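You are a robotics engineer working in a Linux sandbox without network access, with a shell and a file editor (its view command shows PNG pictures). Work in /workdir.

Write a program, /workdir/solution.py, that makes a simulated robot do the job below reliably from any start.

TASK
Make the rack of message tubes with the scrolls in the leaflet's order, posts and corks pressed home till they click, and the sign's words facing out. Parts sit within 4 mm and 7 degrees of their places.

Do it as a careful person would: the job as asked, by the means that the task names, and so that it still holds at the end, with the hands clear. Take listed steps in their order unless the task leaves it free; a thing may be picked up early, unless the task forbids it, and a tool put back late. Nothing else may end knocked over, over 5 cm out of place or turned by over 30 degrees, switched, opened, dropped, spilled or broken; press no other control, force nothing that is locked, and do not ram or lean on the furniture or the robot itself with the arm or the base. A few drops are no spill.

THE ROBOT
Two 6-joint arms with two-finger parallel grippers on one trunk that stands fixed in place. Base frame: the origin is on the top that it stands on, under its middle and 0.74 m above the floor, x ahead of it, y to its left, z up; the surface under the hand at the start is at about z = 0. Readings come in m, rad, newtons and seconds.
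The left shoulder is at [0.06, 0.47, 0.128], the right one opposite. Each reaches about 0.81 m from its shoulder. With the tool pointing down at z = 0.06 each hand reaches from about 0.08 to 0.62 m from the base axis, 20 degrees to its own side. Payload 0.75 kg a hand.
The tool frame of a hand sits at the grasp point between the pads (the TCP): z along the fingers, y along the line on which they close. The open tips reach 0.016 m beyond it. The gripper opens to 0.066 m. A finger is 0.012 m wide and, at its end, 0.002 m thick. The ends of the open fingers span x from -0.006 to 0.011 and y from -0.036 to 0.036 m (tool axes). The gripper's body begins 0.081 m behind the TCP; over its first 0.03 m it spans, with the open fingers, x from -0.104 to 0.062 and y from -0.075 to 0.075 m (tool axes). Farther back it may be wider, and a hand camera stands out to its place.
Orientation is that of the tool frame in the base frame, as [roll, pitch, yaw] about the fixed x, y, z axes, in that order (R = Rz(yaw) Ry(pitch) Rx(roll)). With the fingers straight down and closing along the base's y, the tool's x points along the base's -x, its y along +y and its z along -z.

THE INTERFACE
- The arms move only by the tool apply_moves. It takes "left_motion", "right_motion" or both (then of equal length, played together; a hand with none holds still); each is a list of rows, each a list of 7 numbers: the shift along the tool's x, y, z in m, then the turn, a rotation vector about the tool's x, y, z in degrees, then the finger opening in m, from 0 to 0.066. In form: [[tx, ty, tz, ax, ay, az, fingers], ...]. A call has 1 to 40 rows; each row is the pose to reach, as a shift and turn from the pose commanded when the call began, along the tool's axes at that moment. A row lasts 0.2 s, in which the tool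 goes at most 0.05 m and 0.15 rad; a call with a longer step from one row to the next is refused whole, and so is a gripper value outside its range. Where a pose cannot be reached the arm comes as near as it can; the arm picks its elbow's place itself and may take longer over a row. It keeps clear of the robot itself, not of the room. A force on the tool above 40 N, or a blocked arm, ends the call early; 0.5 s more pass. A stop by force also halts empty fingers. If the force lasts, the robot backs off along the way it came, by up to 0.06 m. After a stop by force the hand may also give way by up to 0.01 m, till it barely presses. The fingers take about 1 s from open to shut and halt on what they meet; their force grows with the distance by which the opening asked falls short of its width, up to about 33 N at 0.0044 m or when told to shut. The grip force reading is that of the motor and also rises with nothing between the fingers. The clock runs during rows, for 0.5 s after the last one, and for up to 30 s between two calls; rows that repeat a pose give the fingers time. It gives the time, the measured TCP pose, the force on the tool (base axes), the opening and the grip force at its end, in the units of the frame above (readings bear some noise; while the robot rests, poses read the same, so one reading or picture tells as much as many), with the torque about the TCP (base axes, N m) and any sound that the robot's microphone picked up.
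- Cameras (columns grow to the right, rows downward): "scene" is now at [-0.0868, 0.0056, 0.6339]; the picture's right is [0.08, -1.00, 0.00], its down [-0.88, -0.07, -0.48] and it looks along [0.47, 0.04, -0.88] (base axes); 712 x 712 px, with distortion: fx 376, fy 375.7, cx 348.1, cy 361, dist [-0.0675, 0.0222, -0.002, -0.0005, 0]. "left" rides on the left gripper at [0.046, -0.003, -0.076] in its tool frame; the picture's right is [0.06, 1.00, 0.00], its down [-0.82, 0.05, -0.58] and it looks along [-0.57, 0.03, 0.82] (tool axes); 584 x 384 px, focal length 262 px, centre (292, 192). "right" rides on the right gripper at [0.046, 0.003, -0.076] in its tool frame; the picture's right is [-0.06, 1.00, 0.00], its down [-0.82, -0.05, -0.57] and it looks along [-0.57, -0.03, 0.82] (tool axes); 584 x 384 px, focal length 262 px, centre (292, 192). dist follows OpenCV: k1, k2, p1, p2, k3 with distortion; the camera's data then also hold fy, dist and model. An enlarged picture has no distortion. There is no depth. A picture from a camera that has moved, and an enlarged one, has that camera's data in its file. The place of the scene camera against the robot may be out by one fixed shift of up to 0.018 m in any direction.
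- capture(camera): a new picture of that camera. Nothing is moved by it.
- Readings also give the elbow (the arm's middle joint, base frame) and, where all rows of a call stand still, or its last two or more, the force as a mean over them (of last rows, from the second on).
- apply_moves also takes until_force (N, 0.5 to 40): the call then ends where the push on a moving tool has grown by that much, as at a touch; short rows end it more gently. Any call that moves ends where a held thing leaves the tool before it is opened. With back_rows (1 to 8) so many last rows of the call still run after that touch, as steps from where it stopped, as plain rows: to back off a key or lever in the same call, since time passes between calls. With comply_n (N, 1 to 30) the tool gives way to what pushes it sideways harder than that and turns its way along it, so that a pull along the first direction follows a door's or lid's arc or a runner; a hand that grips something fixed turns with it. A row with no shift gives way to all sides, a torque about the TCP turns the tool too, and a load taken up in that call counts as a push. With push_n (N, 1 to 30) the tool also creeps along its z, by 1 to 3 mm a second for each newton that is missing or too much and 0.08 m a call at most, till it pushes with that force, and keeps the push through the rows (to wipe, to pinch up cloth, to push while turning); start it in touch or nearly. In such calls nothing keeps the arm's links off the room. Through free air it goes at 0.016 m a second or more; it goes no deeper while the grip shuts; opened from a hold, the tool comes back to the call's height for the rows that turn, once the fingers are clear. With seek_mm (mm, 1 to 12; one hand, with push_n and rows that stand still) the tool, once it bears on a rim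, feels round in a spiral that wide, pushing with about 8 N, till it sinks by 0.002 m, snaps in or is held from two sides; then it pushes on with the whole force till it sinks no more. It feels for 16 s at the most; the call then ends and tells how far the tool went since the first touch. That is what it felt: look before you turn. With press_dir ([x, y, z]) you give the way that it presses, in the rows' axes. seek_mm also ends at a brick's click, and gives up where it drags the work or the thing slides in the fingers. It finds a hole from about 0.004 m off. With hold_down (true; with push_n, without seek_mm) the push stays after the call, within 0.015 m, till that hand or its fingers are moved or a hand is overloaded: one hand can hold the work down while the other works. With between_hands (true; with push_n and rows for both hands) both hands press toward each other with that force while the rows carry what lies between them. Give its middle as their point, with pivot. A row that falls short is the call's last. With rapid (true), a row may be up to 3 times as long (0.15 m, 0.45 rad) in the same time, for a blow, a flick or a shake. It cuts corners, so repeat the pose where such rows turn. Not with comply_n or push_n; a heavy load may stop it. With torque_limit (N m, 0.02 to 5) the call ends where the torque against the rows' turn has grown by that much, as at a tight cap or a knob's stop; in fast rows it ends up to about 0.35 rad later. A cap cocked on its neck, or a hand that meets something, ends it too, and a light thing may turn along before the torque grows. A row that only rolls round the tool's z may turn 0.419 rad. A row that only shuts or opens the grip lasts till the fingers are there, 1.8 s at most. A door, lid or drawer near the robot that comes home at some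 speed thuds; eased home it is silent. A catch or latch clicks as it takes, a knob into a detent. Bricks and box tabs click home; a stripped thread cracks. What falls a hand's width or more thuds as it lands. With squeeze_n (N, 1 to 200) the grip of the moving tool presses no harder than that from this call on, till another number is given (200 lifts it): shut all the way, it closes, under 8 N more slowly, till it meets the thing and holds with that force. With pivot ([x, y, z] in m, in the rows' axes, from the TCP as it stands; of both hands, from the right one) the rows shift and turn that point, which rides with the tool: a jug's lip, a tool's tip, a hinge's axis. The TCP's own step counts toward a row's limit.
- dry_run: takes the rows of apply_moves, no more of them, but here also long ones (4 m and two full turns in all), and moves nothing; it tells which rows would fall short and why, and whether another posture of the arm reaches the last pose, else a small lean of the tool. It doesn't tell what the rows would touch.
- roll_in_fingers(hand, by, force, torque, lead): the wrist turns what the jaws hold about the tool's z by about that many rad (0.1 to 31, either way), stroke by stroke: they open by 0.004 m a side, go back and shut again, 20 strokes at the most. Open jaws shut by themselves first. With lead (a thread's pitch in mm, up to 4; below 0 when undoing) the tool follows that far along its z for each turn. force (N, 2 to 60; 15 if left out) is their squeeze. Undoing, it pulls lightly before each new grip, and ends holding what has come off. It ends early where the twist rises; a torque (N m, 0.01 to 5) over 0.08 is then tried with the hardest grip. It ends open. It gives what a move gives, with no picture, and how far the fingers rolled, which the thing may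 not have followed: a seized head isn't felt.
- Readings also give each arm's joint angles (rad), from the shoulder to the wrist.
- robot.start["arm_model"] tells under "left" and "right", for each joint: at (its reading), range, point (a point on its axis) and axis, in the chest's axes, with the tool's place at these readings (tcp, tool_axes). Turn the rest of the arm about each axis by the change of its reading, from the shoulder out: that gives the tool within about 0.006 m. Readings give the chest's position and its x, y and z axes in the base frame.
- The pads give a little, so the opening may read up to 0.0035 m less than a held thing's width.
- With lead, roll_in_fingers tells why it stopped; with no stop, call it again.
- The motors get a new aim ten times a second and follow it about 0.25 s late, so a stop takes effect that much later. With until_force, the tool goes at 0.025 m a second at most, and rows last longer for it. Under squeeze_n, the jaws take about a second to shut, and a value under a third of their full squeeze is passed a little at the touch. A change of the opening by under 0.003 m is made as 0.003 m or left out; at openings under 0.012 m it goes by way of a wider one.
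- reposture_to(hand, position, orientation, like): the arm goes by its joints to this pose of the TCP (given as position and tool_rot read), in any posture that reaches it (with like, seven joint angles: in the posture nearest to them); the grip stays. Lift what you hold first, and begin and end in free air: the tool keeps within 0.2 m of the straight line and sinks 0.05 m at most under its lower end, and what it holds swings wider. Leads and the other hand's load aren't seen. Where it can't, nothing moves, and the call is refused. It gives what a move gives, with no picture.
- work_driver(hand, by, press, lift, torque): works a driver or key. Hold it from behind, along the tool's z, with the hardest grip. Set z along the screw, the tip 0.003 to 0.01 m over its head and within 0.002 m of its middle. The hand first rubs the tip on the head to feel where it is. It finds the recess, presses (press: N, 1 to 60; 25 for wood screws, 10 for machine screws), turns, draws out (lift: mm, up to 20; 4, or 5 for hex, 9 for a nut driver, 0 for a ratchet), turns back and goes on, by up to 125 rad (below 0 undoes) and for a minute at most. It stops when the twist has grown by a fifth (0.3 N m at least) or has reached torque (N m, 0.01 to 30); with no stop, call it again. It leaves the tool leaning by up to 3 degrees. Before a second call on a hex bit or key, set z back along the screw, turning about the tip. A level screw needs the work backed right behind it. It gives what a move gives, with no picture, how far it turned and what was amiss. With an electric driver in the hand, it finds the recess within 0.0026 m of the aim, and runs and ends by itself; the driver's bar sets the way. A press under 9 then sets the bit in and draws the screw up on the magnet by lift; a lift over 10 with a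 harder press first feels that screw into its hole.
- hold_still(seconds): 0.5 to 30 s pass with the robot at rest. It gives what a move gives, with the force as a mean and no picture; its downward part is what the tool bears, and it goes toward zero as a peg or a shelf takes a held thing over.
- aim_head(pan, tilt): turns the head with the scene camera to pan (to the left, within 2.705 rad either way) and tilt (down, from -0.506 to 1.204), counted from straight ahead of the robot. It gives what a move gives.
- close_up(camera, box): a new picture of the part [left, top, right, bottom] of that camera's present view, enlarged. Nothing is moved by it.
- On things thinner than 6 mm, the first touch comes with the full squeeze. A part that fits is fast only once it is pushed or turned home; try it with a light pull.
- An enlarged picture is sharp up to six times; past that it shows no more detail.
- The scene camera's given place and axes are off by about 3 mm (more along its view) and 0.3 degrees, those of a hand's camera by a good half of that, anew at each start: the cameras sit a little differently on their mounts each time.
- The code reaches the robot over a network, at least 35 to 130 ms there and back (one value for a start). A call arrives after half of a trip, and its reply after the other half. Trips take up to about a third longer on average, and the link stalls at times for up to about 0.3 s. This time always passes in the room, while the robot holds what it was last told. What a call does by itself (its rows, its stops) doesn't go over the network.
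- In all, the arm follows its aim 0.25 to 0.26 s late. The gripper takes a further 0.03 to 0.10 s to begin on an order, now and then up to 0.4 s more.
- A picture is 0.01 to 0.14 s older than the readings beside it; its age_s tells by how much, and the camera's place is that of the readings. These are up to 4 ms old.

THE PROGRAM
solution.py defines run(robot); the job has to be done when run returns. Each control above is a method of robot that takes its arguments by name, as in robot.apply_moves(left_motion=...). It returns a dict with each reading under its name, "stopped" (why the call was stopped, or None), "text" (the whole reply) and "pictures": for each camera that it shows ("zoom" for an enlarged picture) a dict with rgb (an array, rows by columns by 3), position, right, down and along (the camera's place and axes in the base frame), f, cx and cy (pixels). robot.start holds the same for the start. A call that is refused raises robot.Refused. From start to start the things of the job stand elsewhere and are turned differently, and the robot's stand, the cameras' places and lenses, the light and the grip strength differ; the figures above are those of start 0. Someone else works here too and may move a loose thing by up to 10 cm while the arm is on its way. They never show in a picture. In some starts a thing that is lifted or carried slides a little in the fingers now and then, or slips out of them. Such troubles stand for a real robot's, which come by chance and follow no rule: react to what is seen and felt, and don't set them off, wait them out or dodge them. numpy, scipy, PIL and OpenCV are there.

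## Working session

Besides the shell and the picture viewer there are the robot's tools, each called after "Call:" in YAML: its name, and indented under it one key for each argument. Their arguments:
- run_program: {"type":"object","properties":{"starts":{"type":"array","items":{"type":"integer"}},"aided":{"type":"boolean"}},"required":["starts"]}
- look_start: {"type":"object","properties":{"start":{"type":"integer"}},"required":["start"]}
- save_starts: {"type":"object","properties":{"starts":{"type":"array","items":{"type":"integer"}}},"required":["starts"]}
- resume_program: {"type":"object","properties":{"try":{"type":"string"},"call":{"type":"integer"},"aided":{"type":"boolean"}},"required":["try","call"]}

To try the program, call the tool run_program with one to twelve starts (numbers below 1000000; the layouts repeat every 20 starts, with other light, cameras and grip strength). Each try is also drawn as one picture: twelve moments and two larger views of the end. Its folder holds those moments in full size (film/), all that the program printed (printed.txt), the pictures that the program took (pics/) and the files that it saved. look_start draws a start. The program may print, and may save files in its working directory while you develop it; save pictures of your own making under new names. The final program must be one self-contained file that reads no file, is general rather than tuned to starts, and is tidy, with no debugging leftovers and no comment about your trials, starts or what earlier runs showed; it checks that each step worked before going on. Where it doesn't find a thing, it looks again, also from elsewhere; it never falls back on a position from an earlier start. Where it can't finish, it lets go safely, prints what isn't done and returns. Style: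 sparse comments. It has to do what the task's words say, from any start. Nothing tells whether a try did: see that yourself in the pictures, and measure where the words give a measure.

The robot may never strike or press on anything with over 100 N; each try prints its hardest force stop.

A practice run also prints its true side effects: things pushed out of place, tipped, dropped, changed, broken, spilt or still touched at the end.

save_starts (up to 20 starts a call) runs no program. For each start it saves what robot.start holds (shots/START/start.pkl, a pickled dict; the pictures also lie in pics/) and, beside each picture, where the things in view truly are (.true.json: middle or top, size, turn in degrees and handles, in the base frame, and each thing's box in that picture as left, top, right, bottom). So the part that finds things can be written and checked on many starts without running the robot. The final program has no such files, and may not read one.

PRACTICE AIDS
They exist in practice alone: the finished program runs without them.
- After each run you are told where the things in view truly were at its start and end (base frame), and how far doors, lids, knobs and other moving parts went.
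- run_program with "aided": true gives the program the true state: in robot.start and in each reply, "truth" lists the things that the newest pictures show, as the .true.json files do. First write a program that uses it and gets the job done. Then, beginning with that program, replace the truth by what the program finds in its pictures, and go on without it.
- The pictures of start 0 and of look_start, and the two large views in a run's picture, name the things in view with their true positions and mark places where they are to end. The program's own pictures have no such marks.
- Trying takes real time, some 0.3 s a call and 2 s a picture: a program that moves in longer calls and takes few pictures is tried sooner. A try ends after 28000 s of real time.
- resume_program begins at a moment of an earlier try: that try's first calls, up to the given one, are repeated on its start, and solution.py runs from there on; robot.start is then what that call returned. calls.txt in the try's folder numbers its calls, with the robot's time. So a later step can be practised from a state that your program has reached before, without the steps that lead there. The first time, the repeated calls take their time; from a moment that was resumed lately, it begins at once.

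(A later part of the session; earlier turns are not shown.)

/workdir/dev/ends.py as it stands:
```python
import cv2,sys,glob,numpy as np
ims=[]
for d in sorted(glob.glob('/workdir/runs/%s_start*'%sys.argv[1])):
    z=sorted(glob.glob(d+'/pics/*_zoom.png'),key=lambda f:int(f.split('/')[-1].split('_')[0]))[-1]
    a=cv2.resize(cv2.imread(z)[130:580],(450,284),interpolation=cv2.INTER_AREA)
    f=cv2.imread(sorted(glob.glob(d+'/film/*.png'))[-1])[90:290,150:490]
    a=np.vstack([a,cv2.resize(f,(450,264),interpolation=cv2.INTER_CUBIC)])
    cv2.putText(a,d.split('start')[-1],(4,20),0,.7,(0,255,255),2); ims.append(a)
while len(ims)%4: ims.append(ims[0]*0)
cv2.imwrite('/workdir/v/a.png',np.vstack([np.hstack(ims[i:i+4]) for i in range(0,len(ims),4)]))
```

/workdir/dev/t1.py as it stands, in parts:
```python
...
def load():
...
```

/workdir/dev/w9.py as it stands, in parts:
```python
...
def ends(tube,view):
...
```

View /workdir/v/a.png

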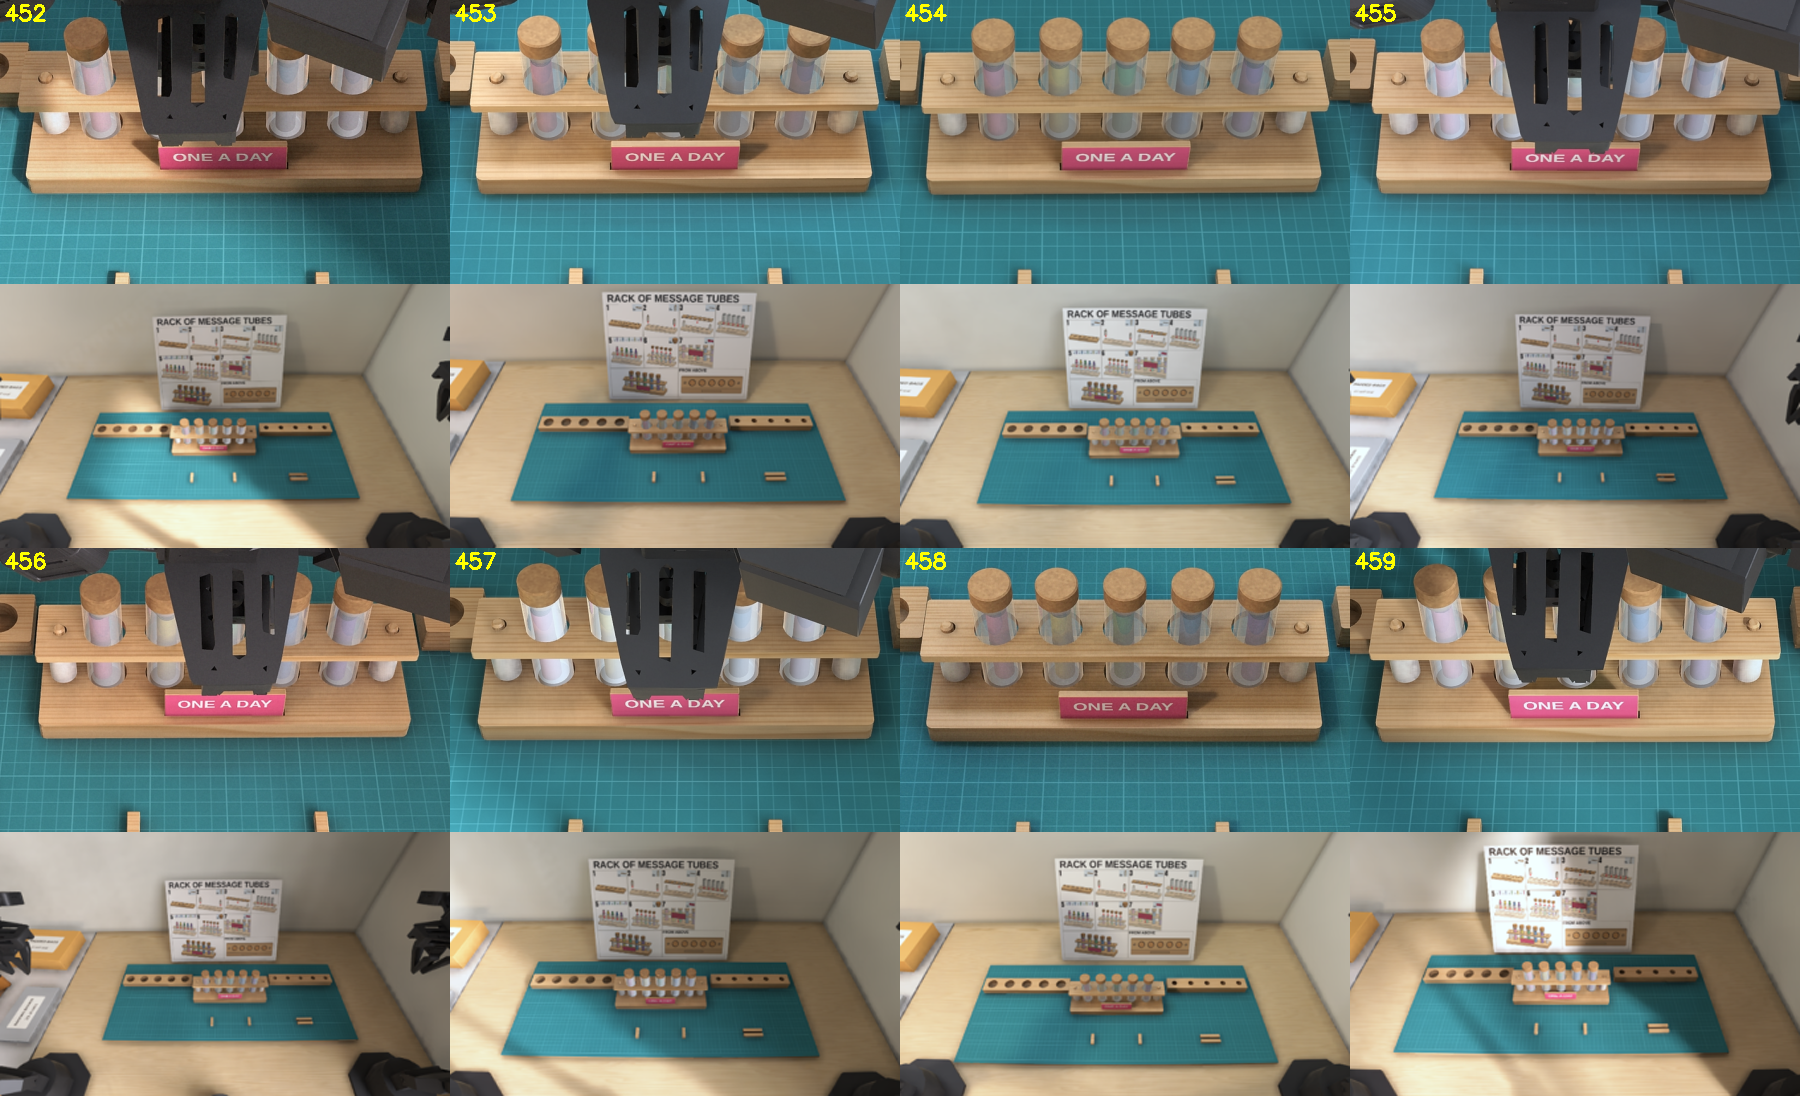

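Call:
run_program:
  starts: [460,461,462,463]

```text
start 460: the program ran to its end; ended at 1036 s after 757 calls; force stops 0; side effects: none; picture: runs/095_start460/film.png
truly, at the start (base frame, m): rack top plate middle [0.27, 0.015, 0.021], turned -90.0 degrees; message tube middle [0.475, 0.343, 0.053], turned 100.0 degrees; pink message scroll middle [0.437, -0.292, 0.046], turned -90.0 degrees; message tube middle [0.507, 0.474, 0.012], turned -176.0 degrees; yellow message scroll middle [0.437, -0.151, 0.046], turned -90.0 degrees; message tube middle [0.396, 0.298, 0.053], turned 178.0 degrees; green message scroll middle [0.437, -0.339, 0.046], turned -90.0 degrees; message tube middle [0.509, 0.118, 0.053], turned 161.0 degrees; blue message scroll middle [0.437, -0.198, 0.046], turned -90.0 degrees; message tube middle [0.481, 0.172, 0.053], turned -111.0 degrees; purple message scroll middle [0.437, -0.245, 0.046], turned -90.0 degrees; rack sign middle [0.27, -0.225, 0.025], turned -90.0 degrees; rack post middle [0.185, 0.107, 0.011], turned -71.0 degrees; rack post middle [0.27, 0.388, 0.019], turned 162.0 degrees; cork stopper middle [0.389, 0.345, 0.021], turned -18.0 degrees; cork stopper middle [0.514, 0.279, 0.021], turned 39.0 degrees
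truly, at the end (base frame, m): rack top plate middle [0.387, 0.014, 0.069], turned -90.0 degrees; message tube middle [0.387, 0.055, 0.063], turned 59.0 degrees; pink message scroll middle [0.391, 0.094, 0.057], turned 60.0 degrees; message tube middle [0.388, 0.094, 0.063], turned -5.0 degrees; yellow message scroll middle [0.388, 0.054, 0.057], turned -60.0 degrees; message tube middle [0.387, 0.015, 0.063], turned 150.0 degrees; green message scroll middle [0.389, 0.015, 0.057], turned -48.0 degrees; message tube middle [0.387, -0.026, 0.063], turned 141.0 degrees; blue message scroll middle [0.388, -0.028, 0.057], turned -58.0 degrees; message tube middle [0.387, -0.066, 0.063], turned -141.0 degrees; purple message scroll middle [0.387, -0.068, 0.057], turned -80.0 degrees; rack sign middle [0.354, 0.014, 0.035], turned -90.0 degrees; rack post middle [0.387, 0.125, 0.051], turned -24.0 degrees; rack post middle [0.387, -0.095, 0.051], turned 145.0 degrees; cork stopper middle [0.387, 0.055, 0.107], turned -81.0 degrees; cork stopper middle [0.388, 0.094, 0.107], turned 18.0 degrees
setback: no room for the right hand with the sign

start 461: the program ran to its end; ended at 972 s after 735 calls; force stops 0; side effects: none; picture: runs/095_start461/film.png
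truly, at the start (base frame, m): rack top plate middle [0.27, 0.015, 0.021], turned -90.0 degrees; message tube middle [0.371, 0.306, 0.053], turned -169.0 degrees; pink message scroll middle [0.437, -0.292, 0.046], turned -90.0 degrees; message tube middle [0.489, 0.397, 0.053], turned 82.0 degrees; yellow message scroll middle [0.437, -0.151, 0.046], turned -90.0 degrees; message tube middle [0.351, 0.247, 0.053], turned 26.0 degrees; green message scroll middle [0.437, -0.339, 0.046], turned -90.0 degrees; message tube middle [0.483, 0.153, 0.053], turned 164.0 degrees; blue message scroll middle [0.437, -0.198, 0.046], turned -90.0 degrees; message tube middle [0.5, 0.091, 0.053], turned 12.0 degrees; purple message scroll middle [0.437, -0.245, 0.046], turned -90.0 degrees; rack sign middle [0.27, -0.225, 0.025], turned -90.0 degrees; rack post middle [0.277, 0.167, 0.019], turned 40.0 degrees; rack post middle [0.268, 0.213, 0.019], turned 153.0 degrees; cork stopper middle [0.501, 0.347, 0.021], turned 47.0 degrees; cork stopper middle [0.351, 0.386, 0.021], turned 54.0 degrees
truly, at the end (base frame, m): rack top plate middle [0.392, 0.017, 0.069], turned -90.0 degrees; message tube middle [0.391, -0.024, 0.063], turned 170.0 degrees; pink message scroll middle [0.39, 0.094, 0.057], turned 61.0 degrees; message tube middle [0.391, 0.056, 0.063], turned 43.0 degrees; yellow message scroll middle [0.39, 0.055, 0.057], turned -59.0 degrees; message tube middle [0.391, 0.017, 0.063], turned 6.0 degrees; green message scroll middle [0.392, 0.017, 0.057], turned -44.0 degrees; message tube middle [0.392, -0.064, 0.063], turned 144.0 degrees; blue message scroll middle [0.391, -0.025, 0.057], turned -48.0 degrees; message tube middle [0.39, 0.097, 0.063], turned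 -9.0 degrees; purple message scroll middle [0.39, -0.065, 0.057], turned -54.0 degrees; rack sign middle [0.357, 0.017, 0.035], turned -90.0 degrees; rack post middle [0.39, 0.127, 0.051], turned 26.0 degrees; rack post middle [0.392, -0.093, 0.051], turned 137.0 degrees; cork stopper middle [0.391, 0.056, 0.107], turned 7.0 degrees; cork stopper middle [0.39, 0.097, 0.107], turned 24.0 degrees
setback: the cork is not where it was

start 462: the program ran to its end; ended at 1030 s after 705 calls; force stops 0; side effects: none; picture: runs/095_start462/film.png
truly, at the start (base frame, m): rack top plate middle [0.27, 0.015, 0.021], turned -90.0 degrees; message tube middle [0.393, 0.255, 0.053], turned 24.0 degrees; pink message scroll middle [0.437, -0.292, 0.046], turned -90.0 degrees; message tube middle [0.493, 0.249, 0.053], turned 39.0 degrees; yellow message scroll middle [0.437, -0.151, 0.046], turned -90.0 degrees; message tube middle [0.379, 0.465, 0.012], turned -1.0 degrees; green message scroll middle [0.437, -0.339, 0.046], turned -90.0 degrees; message tube middle [0.497, 0.142, 0.053], turned -62.0 degrees; blue message scroll middle [0.437, -0.198, 0.046], turned -90.0 degrees; message tube middle [0.483, -0.015, 0.053], turned -2.0 degrees; purple message scroll middle [0.437, -0.245, 0.046], turned -90.0 degrees; rack sign middle [0.27, -0.225, 0.025], turned -90.0 degrees; rack post middle [0.217, -0.036, 0.019], turned -6.0 degrees; rack post middle [0.192, 0.014, 0.014], turned -150.0 degrees; cork stopper middle [0.51, 0.402, 0.021], turned 40.0 degrees; cork stopper middle [0.386, 0.334, 0.021], turned 17.0 degrees
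truly, at the end (base frame, m): rack top plate middle [0.39, 0.016, 0.069], turned -90.0 degrees; message tube middle [0.389, -0.024, 0.063], turned -7.0 degrees; pink message scroll middle [0.391, 0.094, 0.057], turned 59.0 degrees; message tube middle [0.389, 0.015, 0.063], turned 9.0 degrees; yellow message scroll middle [0.388, 0.056, 0.057], turned -60.0 degrees; message tube middle [0.39, 0.094, 0.063], turned -174.0 degrees; green message scroll middle [0.39, 0.016, 0.057], turned -43.0 degrees; message tube middle [0.388, 0.056, 0.063], turned -83.0 degrees; blue message scroll middle [0.389, -0.023, 0.057], turned -112.0 degrees; message tube middle [0.388, -0.065, 0.063], turned -3.0 degrees; purple message scroll middle [0.389, -0.065, 0.057], turned -92.0 degrees; rack sign middle [0.355, 0.016, 0.035], turned -90.0 degrees; rack post middle [0.389, 0.125, 0.051], turned -98.0 degrees; rack post middle [0.389, -0.095, 0.051], turned 99.0 degrees; cork stopper middle [0.39, 0.094, 0.107], turned -10.0 degrees; cork stopper middle [0.389, 0.056, 0.107], turned -35.0 degrees

start 463: the program ran to its end; ended at 1010 s after 729 calls; force stops 0; side effects: none; picture: runs/095_start463/film.png
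truly, at the start (base frame, m): rack top plate middle [0.27, 0.015, 0.021], turned -90.0 degrees; message tube middle [0.491, 0.413, 0.053], turned 81.0 degrees; pink message scroll middle [0.437, -0.292, 0.046], turned -90.0 degrees; message tube middle [0.584, 0.303, 0.012], turned 84.0 degrees; yellow message scroll middle [0.437, -0.151, 0.046], turned -90.0 degrees; message tube middle [0.325, 0.308, 0.053], turned -26.0 degrees; green message scroll middle [0.437, -0.339, 0.046], turned -90.0 degrees; message tube middle [0.49, 0.114, 0.053], turned -2.0 degrees; blue message scroll middle [0.437, -0.198, 0.046], turned -90.0 degrees; message tube middle [0.447, 0.119, 0.053], turned -109.0 degrees; purple message scroll middle [0.437, -0.245, 0.046], turned -90.0 degrees; rack sign middle [0.27, -0.225, 0.025], turned -90.0 degrees; rack post middle [0.214, 0.102, 0.019], turned -5.0 degrees; rack post middle [0.237, 0.319, 0.019], turned -140.0 degrees; cork stopper middle [0.346, 0.376, 0.021], turned -38.0 degrees; cork stopper middle [0.392, 0.29, 0.021], turned 95.0 degrees
truly, at the end (base frame, m): rack top plate middle [0.389, 0.015, 0.069], turned -90.0 degrees; message tube middle [0.388, 0.014, 0.063], turned 41.0 degrees; pink message scroll middle [0.386, 0.097, 0.057], turned 50.0 degrees; message tube middle [0.389, 0.094, 0.063], turned -43.0 degrees; yellow message scroll middle [0.387, 0.057, 0.057], turned -58.0 degrees; message tube middle [0.389, -0.065, 0.063], turned -58.0 degrees; green message scroll middle [0.387, 0.016, 0.057], turned -56.0 degrees; message tube middle [0.388, 0.055, 0.063], turned -14.0 degrees; blue message scroll middle [0.389, -0.023, 0.057], turned -50.0 degrees; message tube middle [0.389, -0.024, 0.063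], turned -131.0 degrees; purple message scroll middle [0.389, -0.063, 0.057], turned -81.0 degrees; rack sign middle [0.355, 0.016, 0.035], turned -90.0 degrees; rack post middle [0.389, 0.125, 0.051], turned -86.0 degrees; rack post middle [0.388, -0.095, 0.051], turned 66.0 degrees; cork stopper middle [0.389, 0.094, 0.107], turned -58.0 degrees; cork stopper middle [0.388, 0.014, 0.107], turned 37.0 degrees
setback: stopped in row 10 (left hand): the held thing left the tool; the commanded pose is now the measured one
```

```bash
cd /workdir && python3 dev/ends.py 095 && for s in 460 461 462 463; do echo == $s; cat runs/095_start$s/printed.txt; done; ls dev | grep -v '^sol' | head -80
```

```text
== 460
setback: no room for the right hand with the sign
== 461
setback: the cork is not where it was
== 462
== 463
setback: stopped in row 10 (left hand): the held thing left the tool; the commanded pose is now the measured one
__pycache__
a1.py
a2.py
a3.py
a4.py
a5.py
a6.py
a7.py
a8.py
a9.py
b1.py
b2.py
b3.py
b4.py
b5.py
c1.py
c2.py
c3.py
c4.py
cache.py
col.py
core.py
corkcases.pkl
d1.py
d2.py
d3.py
d4.py
d5.py
d6.py
d7.py
devtail.py
drawtail.py
droptail.py
ed.py
ends.pkl
ends.py
f1.py
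fin.py
flat.pkl
fliptail.py
force.old
hand.py
handposes.pkl
holdtab0.pkl
holdtab1.pkl
holdtab_cork.pkl
holdtab_post.pkl
holdtab_scroll.pkl
holdtab_tube.pkl
idle.py
io_.py
j1.py
j2.py
k402.pkl
kin.py
last.py
leantail.py
lib.py
logwrap.py
looks
looks.pkl
lookset.py
looptail.py
looptail2.py
looptail3.py
m1.py
mosaics.pkl
mouth.pkl
msg.py
old_dev.py
oldtail.py
p1.py
p2.py
p3.py
p4.py
p5.py
p6.py
p7.py
p8.py
p9.py
```

View /workdir/runs/095_start463/film.png

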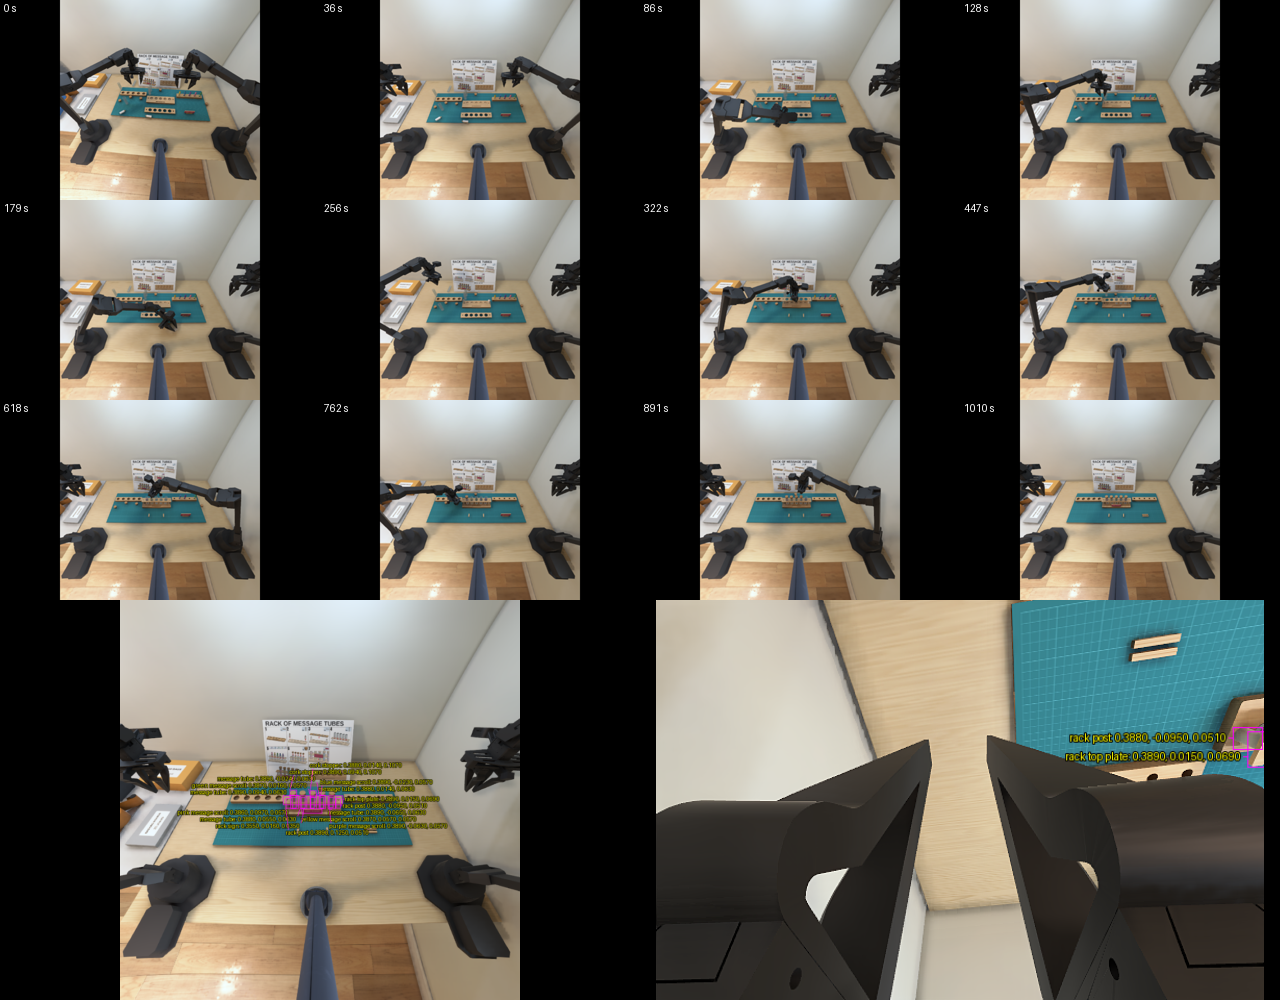

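View /workdir/v/a.png

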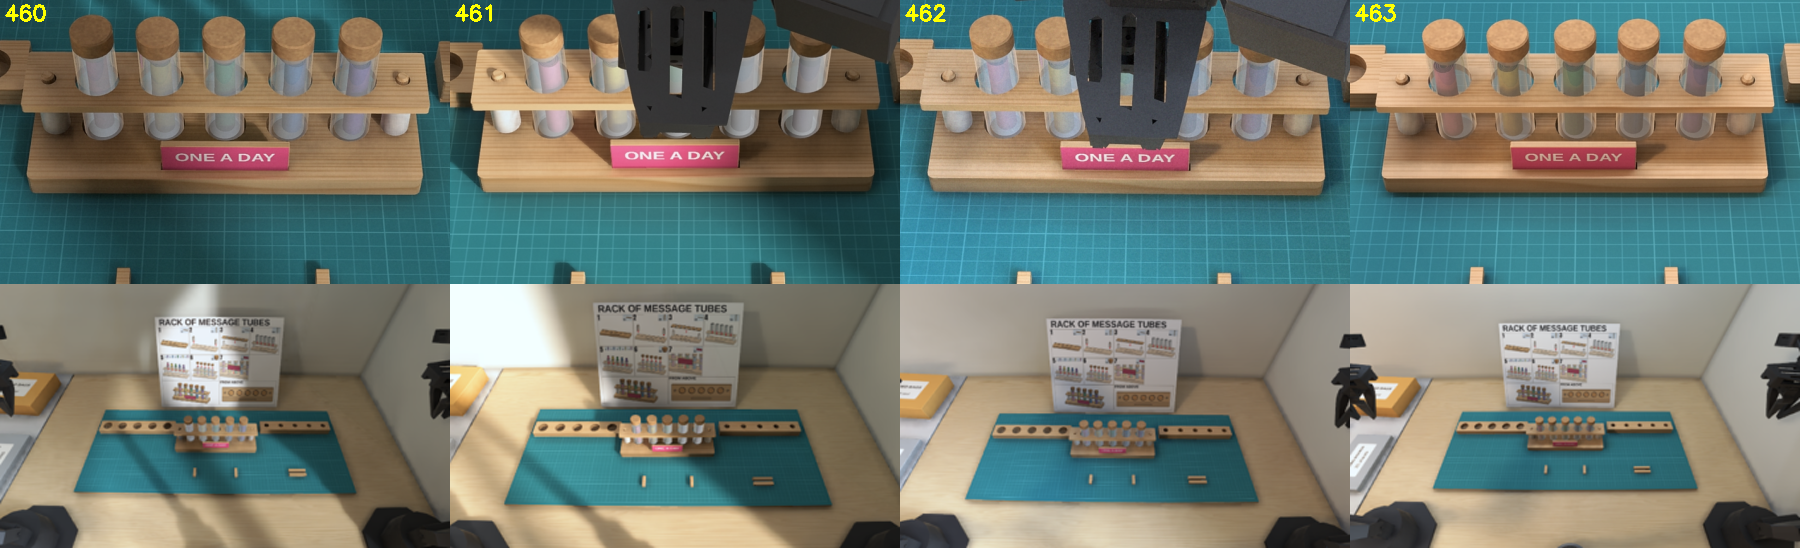

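```bash
cd /workdir && python3 - <<'E'
import numpy as np
runs={
460:dict(posts=[(.387,.125),(.387,-.095)],scr=[(.391,.094),(.388,.054),(.389,.015),(.388,-.028),(.387,-.068)],tub=[(.388,.094),(.387,.055),(.387,.015),(.387,-.026),(.387,-.066)]),
461:dict(posts=[(.390,.127),(.392,-.093)],scr=[(.390,.094),(.390,.055),(.392,.017),(.391,-.025),(.390,-.065)],tub=[(.390,.097),(.391,.056),(.391,.017),(.391,-.024),(.392,-.064)]),
462:dict(posts=[(.389,.125),(.389,-.095)],scr=[(.391,.094),(.388,.056),(.390,.016),(.389,-.023),(.389,-.065)],tub=[(.390,.094),(.388,.056),(.389,.015),(.389,-.024),(.388,-.065)]),
463:dict(posts=[(.389,.125),(.388,-.095)],scr=[(.386,.097),(.387,.057),(.387,.016),(.389,-.023),(.389,-.063)],tub=[(.389,.094),(.388,.055),(.388,.014),(.389,-.024),(.389,-.065)]),
}
for s,r in runs.items():
    a,b=np.array(r['posts']);m=(a+b)/2;u=(a-b)/np.linalg.norm(a-b)
    pl=[m+u*k*.04 for k in (2,1,0,-1,-2)]
    print(s,'scroll-place',np.round([1e3*np.linalg.norm(np.array(p)-q) for p,q in zip(r['scr'],pl)],1),
      'scroll-tube',np.round([1e3*np.linalg.norm(np.array(p)-q) for p,q in zip(r['scr'],np.array(r['tub']))],1),
      'tube-place',np.round([1e3*np.linalg.norm(np.array(p)-q) for p,q in zip(r['tub'],pl)],1))
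E
for s in 460 461 462 463; do echo $s clicks $(grep -ic click runs/095_start$s/calls.txt) thuds $(grep -ic thud runs/095_start$s/calls.txt); done; grep -n -i "left the tool" runs/095_start463/calls.txt | cut -c1-250; grep -n -i "left the tool" runs/093_start449/calls.txt | cut -c1-250; head -3 runs/095_start463/calls.txt | cut -c1-250; ls runs/095_start463
```

```text
460 scroll-place [4.1 1.4 2.  3.2 3. ] scroll-tube [3.  1.4 2.  2.2 2. ] tube-place [1.4 0.  0.  1.  1. ]
461 scroll-place [3.  2.1 1.  2.  2.6] scroll-tube [3.  1.4 1.  1.  2.2] tube-place [0.3 1.1 0.  1.1 1. ]
462 scroll-place [2.2 1.4 1.4 2.  0. ] scroll-tube [1.  0.  1.4 1.  1. ] tube-place [1.4 1.4 0.  1.  1. ]
463 scroll-place [3.5 2.6 1.8 2.1 2.2] scroll-tube [4.2 2.2 2.2 1.  2. ] tube-place [1.  0.7 1.1 1.2 0.9]
460 clicks 0 thuds 0
461 clicks 0 thuds 0
462 clicks 0 thuds 0
463 clicks 0 thuds 0
1 1.6 s reposture_to
2 3.2 s reposture_to
3 4.3 s aim_head
calls.txt
film
film.png
pics
printed.txt
solution.py
```

```bash
cd /workdir && cat dev/ends.py | head -40; python3 - <<'E'
import pickle
d=pickle.load(open('dev/ends.pkl','rb'))
print(type(d),len(d))
k=list(d)[:2] if isinstance(d,dict) else d[:2]
print(k)
if isinstance(d,dict): print(d[k[0]])
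E
grep -n "scroll" solution.py | head -80; ls runs/095_start463/film | head -30; grep -l "scroll" dev/*.py | grep -v sol | head -30
```

```text
import cv2,sys,glob,numpy as np
ims=[]
for d in sorted(glob.glob('/workdir/runs/%s_start*'%sys.argv[1])):
    z=sorted(glob.glob(d+'/pics/*_zoom.png'),key=lambda f:int(f.split('/')[-1].split('_')[0]))[-1]
    a=cv2.resize(cv2.imread(z)[130:580],(450,284),interpolation=cv2.INTER_AREA)
    f=cv2.imread(sorted(glob.glob(d+'/film/*.png'))[-1])[90:290,150:490]
    a=np.vstack([a,cv2.resize(f,(450,264),interpolation=cv2.INTER_CUBIC)])
    cv2.putText(a,d.split('start')[-1],(4,20),0,.7,(0,255,255),2); ims.append(a)
while len(ims)%4: ims.append(ims[0]*0)
cv2.imwrite('/workdir/v/a.png',np.vstack([np.hstack(ims[i:i+4]) for i in range(0,len(ims),4)]))
139:    'scroll': [(0.0065, 0, 0.066)],
144:    'scroll block': [((0.018, 0.115), 0, 0.022)],
153:    'scroll block': [(0, k * 0.047, 0.0075) for k in range(-2, 3)],
156:ROUND = ('post', 'tube', 'cork', 'scroll')
157:UNLIKE_ENDS, LONG = ('post', 'tube', 'cork'), ('post', 'tube', 'scroll')
160:         for kind, z in (('post', POST_BODY), ('tube', 0.085), ('cork', 0.0205), ('scroll', 0.066))}
562:    elif kind == 'scroll':
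631:    similar = WHITE if kind in WHITE else ('scroll', 'sign') if kind == 'scroll' else set(SOLIDS) - set(WHITE)
668:    most = 6 if props else {'cork': 11, 'tube': 4, 'post': 3, 'scroll': 3}.get(kind, 1)
701:    near = [t for t in others if t is not thing and (t.kind, thing.kind) != ('tube', 'scroll')
1214:GRIP_POINT = {'post': (0.029, 0.008), 'tube': (0.074, 0.007), 'cork': (0.0165, 0.0125), 'scroll': (0.059, 0.009),
1217:FOOT_GRIP = {'post': 0.020, 'tube': 0.011, 'cork': 0.012, 'scroll': 0.020}
1219:SIDE_GRIP = {'post': 0.0118, 'tube': 0.008, 'cork': 0.012, 'scroll': 0.0127}
1220:OPENING = {'post': 0.028, 'tube': 0.035, 'cork': 0.035, 'scroll': 0.024, 'plate': 0.056, 'sign': 0.0125}
1325:            return [frame(p) for p, _ in spots] if thing.kind != 'scroll' else []
1407:FLAT_THINGS = ('base', 'plate', 'tube block', 'scroll block', 'sign')
1408:PARTS = {'post': 2, 'plate': 1, 'tube': 5, 'scroll': 5, 'cork': 5, 'sign': 1}
1410:SEAT_HEIGHT = {'post': BASE_HEIGHT, 'plate': BASE_HEIGHT + POST_BODY, 'tube': TUBE_SEAT, 'scroll': TUBE_SEAT + 0.004,
1412:# Where on the leaflet its fifth picture shows the scrolls' upper ends.
1531:                return self.find_scrolls()
1560:    def find_scrolls(self):
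1561:        block = self.one('scroll block')
1562:        for scroll in in_block('scroll', None, [block]):
1563:            upper = carry(scroll.pose, lattice([0], [-0.002, 0, 0.002], np.linspace(0.042, 0.058, 8)))
1564:            scroll.hue = tuple(np.median(self.scene.sample(tones(self.scene), self.scene.project(upper)), 0))
1565:            scroll.rest_on(block, scroll.pose)
1566:            self.things.append(scroll)
1567:        self.hues = self.in_order(np.array([t.hue for t in self.all('scroll')]))
1570:        """Sorts the scrolls' colours as the leaflet prints them, from left to right."""
1581:            raise Setback("the scrolls' order can't be read")
1603:            self.search(views, 'scroll', hue, 1 - sum(t.hue == hue for t in self.things))
1633:SQUEEZE = {'post': 200, 'tube': 22, 'cork': 200, 'scroll': 10, 'plate': 200, 'sign': 200}
1832:            if kind == 'scroll':
1863:CARE = {'post': 5, 'plate': 3, 'tube': 2, 'scroll': 1, 'cork': 5, 'sign': 3}
1865:AMISS = {'post': 0.007, 'plate': 0.004, 'tube': 0.004, 'scroll': 0.004, 'cork': 0.007, 'sign': 0.003}
1882:    if kind == 'scroll':
2036:def mount_scroll(site, arm, y):
2038:        mouth = see_tube(site, offer(site, arm, approach(site, 'scroll', y), SCROLL_DEPTH + 0.025), y)
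2043:                return let_go(site, arm, site.base, site.place('scroll', y))
2045:    raise Setback("the scroll didn't go into its tube, which may be upside down")
2143:MOUNT = {'post': mount_post, 'plate': mount_plate, 'tube': mount_tube, 'scroll': mount_scroll, 'cork': mount_cork,
2170:    play = 0.003 if part.kind == 'scroll' else 0.001
2184:    if kind == 'scroll' and not site.mounted('tube', y):
2270:    yield from ((install, 'scroll', y, hue) for y, hue in zip(POCKETS, site.hues))
00_0s.png
01_36s.png
02_86s.png
03_128s.png
04_179s.png
05_256s.png
06_322s.png
07_447s.png
08_618s.png
09_762s.png
10_891s.png
11_1010s.png
dev/a5.py
dev/b2.py
dev/droptail.py
dev/fin.py
dev/old_dev.py
dev/q1.py
dev/q3.py
dev/q4.py
dev/q5.py
dev/see.py
dev/u1.py
dev/u9.py
dev/w15.py
dev/x4.py
dev/y5.py
dev/y6.pyTraceback (most recent call last):
  File "<stdin>", line 2, in <module>
ModuleNotFoundError: No module named 'logwrap'
```

```bash
cd /workdir && sed -n 1633,1760p solution.py
```

```text
SQUEEZE = {'post': 200, 'tube': 22, 'cork': 200, 'scroll': 10, 'plate': 200, 'sign': 200}


def rise(site, arm):
    """Lifts the hand straight up till it clears the parts."""
    hover = site.space(arm.held).hover(arm.pose, lowest(arm.held) if arm.held else 1.0)
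    steps = lifted(arm.pose, np.linspace(0.01, hover[2, 3] - arm.pose[2, 3], 12))
    within = arm.joints_for(steps)[:, 2] > 0.4
    arm.line(steps[max(within.sum() - 1, 0)])


def come_over(site, arm, tool):
    low = lowest(arm.held, tool @ arm.held.seat) if arm.held else 1.0
    joints = arm.joints_for(site.space(arm.held).hover(tool, low))
    site.travel(arm, joints + lead(joints, -0.5 * SHOULDER))


def tool_for(site, arm, thing, pose, hold, care=1.0):
    cost, tools = site.space(thing).rate([arm], thing, pose, hold[None], care)
    if not np.isfinite(cost).all():
        raise NoRoom('no room for the %s hand with the %s' % (arm.side, thing.kind))
    return tools[0, 0]


def alike(kind, pose, near):
    """Of the poses that look like this one, the one turned most like the near one."""
    R = near[:3, :3].T @ pose[:3, :3]
    spin = np.arctan2(R[0, 1] - R[1, 0], R[0, 0] + R[1, 1])
    return pose @ frame(R=turn(2, spin if kind in ROUND else np.pi * round(spin / np.pi)))


def see_hold(site, arm, *also):
    """Measures how the thing sits in the fingers, as it may have slid; gives the views."""
    thing = arm.held
    views = site.watch(thing, *also)
    open_views = [views[0].unmasked()] + views[1:]
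    pads = arm.pose @ frame([PAD_X, 0, GRIP_POINT[thing.kind][1]])
    best = refit(thing, open_views, [], prior_about(thing, pads, [0.001, 0.0015, 0.001], [0.01, 0.015, 0.01]), 0.004)
    firm = pose = thing.pose
    long, best = thing.kind in LONG, best + 0.06

    def slide(fitting):
        prior = prior_about(thing, pads, [0.005, 0.001, 0.005], [0.015, 0.15, 0.015])
        return fitting(thing, open_views, [], prior, 0.012)

    for pitch, along in lattice([0, -0.2, 0.2, -0.4, 0.4, -0.8, 0.8], [0, 0.012, -0.012] if long else [0]):
        thing.pose = pads @ frame(R=turn(1, pitch)) @ inv(pads) @ firm @ frame(along * UP)
        slid = slide(refit) - (0.06 if long else 0.2) * abs(pitch)
        if slid > best:
            best, pose = slid, thing.pose
        if best > 0.55 and not long:
            break
    thing.pose = pose
    # A tube's ends look alike to the hand's camera.
    telling = thing.kind != 'tube' or views[-1].sees(carry(pose, thing.corners())).mean() > 0.25
    if thing.kind in UNLIKE_ENDS and telling and slide(refit_ends) and thing.pose[:3, 2] @ pose[:3, 2] < 0:
        raise NoRoom('the %s is held the wrong way round' % thing.kind)
    thing.pose = pose
    return views


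def see_thing(site, arm, thing):
    """A close look at a thing that is to be gripped; it may turn out to rest in another way."""
    views = site.watch(thing) if thing.kind in ROUND and not thing.bearer else [arm.look(site.things)]
    if thing.bearer:
        prior = prior_about(thing, thing.pose, [0.002, 0.002, 0.001], [0.06, 0.06, 0.01])
        borne_out = refit(thing, views, site.things, prior, 0.007)
    else:
        borne_out = refit_ends(thing, views if thing.propped else views[:1], site.things, rest_prior(thing), 0.007)
    needed = enough(thing, 0.5 if thing.doubtful else 0.4)
    if len(views) > 1 and (thing.propped or borne_out < enough(thing, 0.6)):
        others = [t for t in site.things + site.stands if t is not thing]
        for rival in find(views, thing.kind, 1, thing.middle[:2] + [[-0.025], [0.025]], others, thing.hue):
            # Glass on the bare table has faint edges, but a clear colour.
            worth = max(rival.edge, rival.score - 0.35)
            better = borne_out < needed or rival.edge > support(thing, views, others) + 0.08
            if better and worth > enough(thing, 0.5):
                axis, thing.pose, borne_out = thing.pose[:3, 2], rival.pose, worth
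                if thing.kind == 'tube' and thing.lying:
                    thing.surety = min(thing.surety, 0.1) * axis @ thing.pose[:3, 2]
                    refit_ends(thing, views, others, rest_prior(thing), 0.002)
    if borne_out < needed:
        if thing.bearer is not site.base:
            site.forget(thing)
        raise Setback('the %s is not where it was' % thing.kind)
    thing.doubtful = False


def pick(site, arm, thing, hold):
    """Takes hold of the thing, unless a close look calls for another plan."""
    about = np.array([PAD_X, 0, GRIP_POINT[thing.kind][1]])
    tool = tool_for(site, arm, thing, thing.pose, hold)
    top, expected = carry(thing.pose, thing.corners())[:, 2].max(), thing.pose
    arm.opening = OPENING[thing.kind]
    come_over(site, arm, tool)
    arm.line(lifted(tool, top + 0.035 - tool[2, 3]))
    if thing.bearer is not site.base or thing.kind in ROUND:
        see_thing(site, arm, thing)
    if expected[:3, 2] @ thing.pose[:3, 2] < 0.9 or norm(expected[:3, 3] - thing.at()) > 0.015:
        raise NoRoom('the %s lies otherwise than it seemed' % thing.kind)
    tool = tool_for(site, arm, thing, thing.pose, hold)
    ends = carry(inv(thing.pose) @ tool @ hold, np.outer([0, thing.length], UP))
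    swing = thing.pose[:3, :2] @ max(ends[:, :2], key=norm)
    arm.opening += 0.02 * norm(swing) / thing.length
    arm.line(lifted(tool, top + 0.024 - tool[2, 3]))
    arm.line(lifted(tool, 0.002), 0.008)
    if arm.sink(tool, about, 8.0) > 0.003:
        raise Setback('the fingers met something above the %s' % thing.kind)
    arm.grip(0, squeeze_n=SQUEEZE[thing.kind])
    if not -0.0045 < arm.width - 2 * thing.radius < 0.002:
        raise Setback('the fingers missed the %s' % thing.kind)
    arm.held = thing
    thing.rest_on(arm, tool @ hold)
    up_to_pads = frame(UP * carry(inv(hold), about[None])[0])
    grip = thing.seat @ up_to_pads
    pitch = Rotation.from_matrix(grip[:3, :3] @ hold[:3, :3].T).as_rotvec()[1]
    thing.seat = frame(grip[:3, 3] * [1, 0, 1], turn(1, pitch) @ hold[:3, :3]) @ inv(up_to_pads)
    # Gripped askew, the part's far end may have swung under something.
    if norm(swing) > 0.005:
        arm.line(frame(0.003 * UP - swing) @ arm.pose)


def bring(site, arm, pose, gap, care=1.0, also=()):
    """Carries the held thing to the gap above the pose, anew if it has turned in the fingers; gives two views of it."""
    thing = arm.held
    for _ in range(3):
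        tool, axis = tool_for(site, arm, thing, pose, thing.seat, care), thing.seat[:3, 2]
        if norm(arm.error(tool, thing.seat[:3, 3]) * [1, 1, 0, 0.05, 0.05, 0.05]) > 0.012:
```

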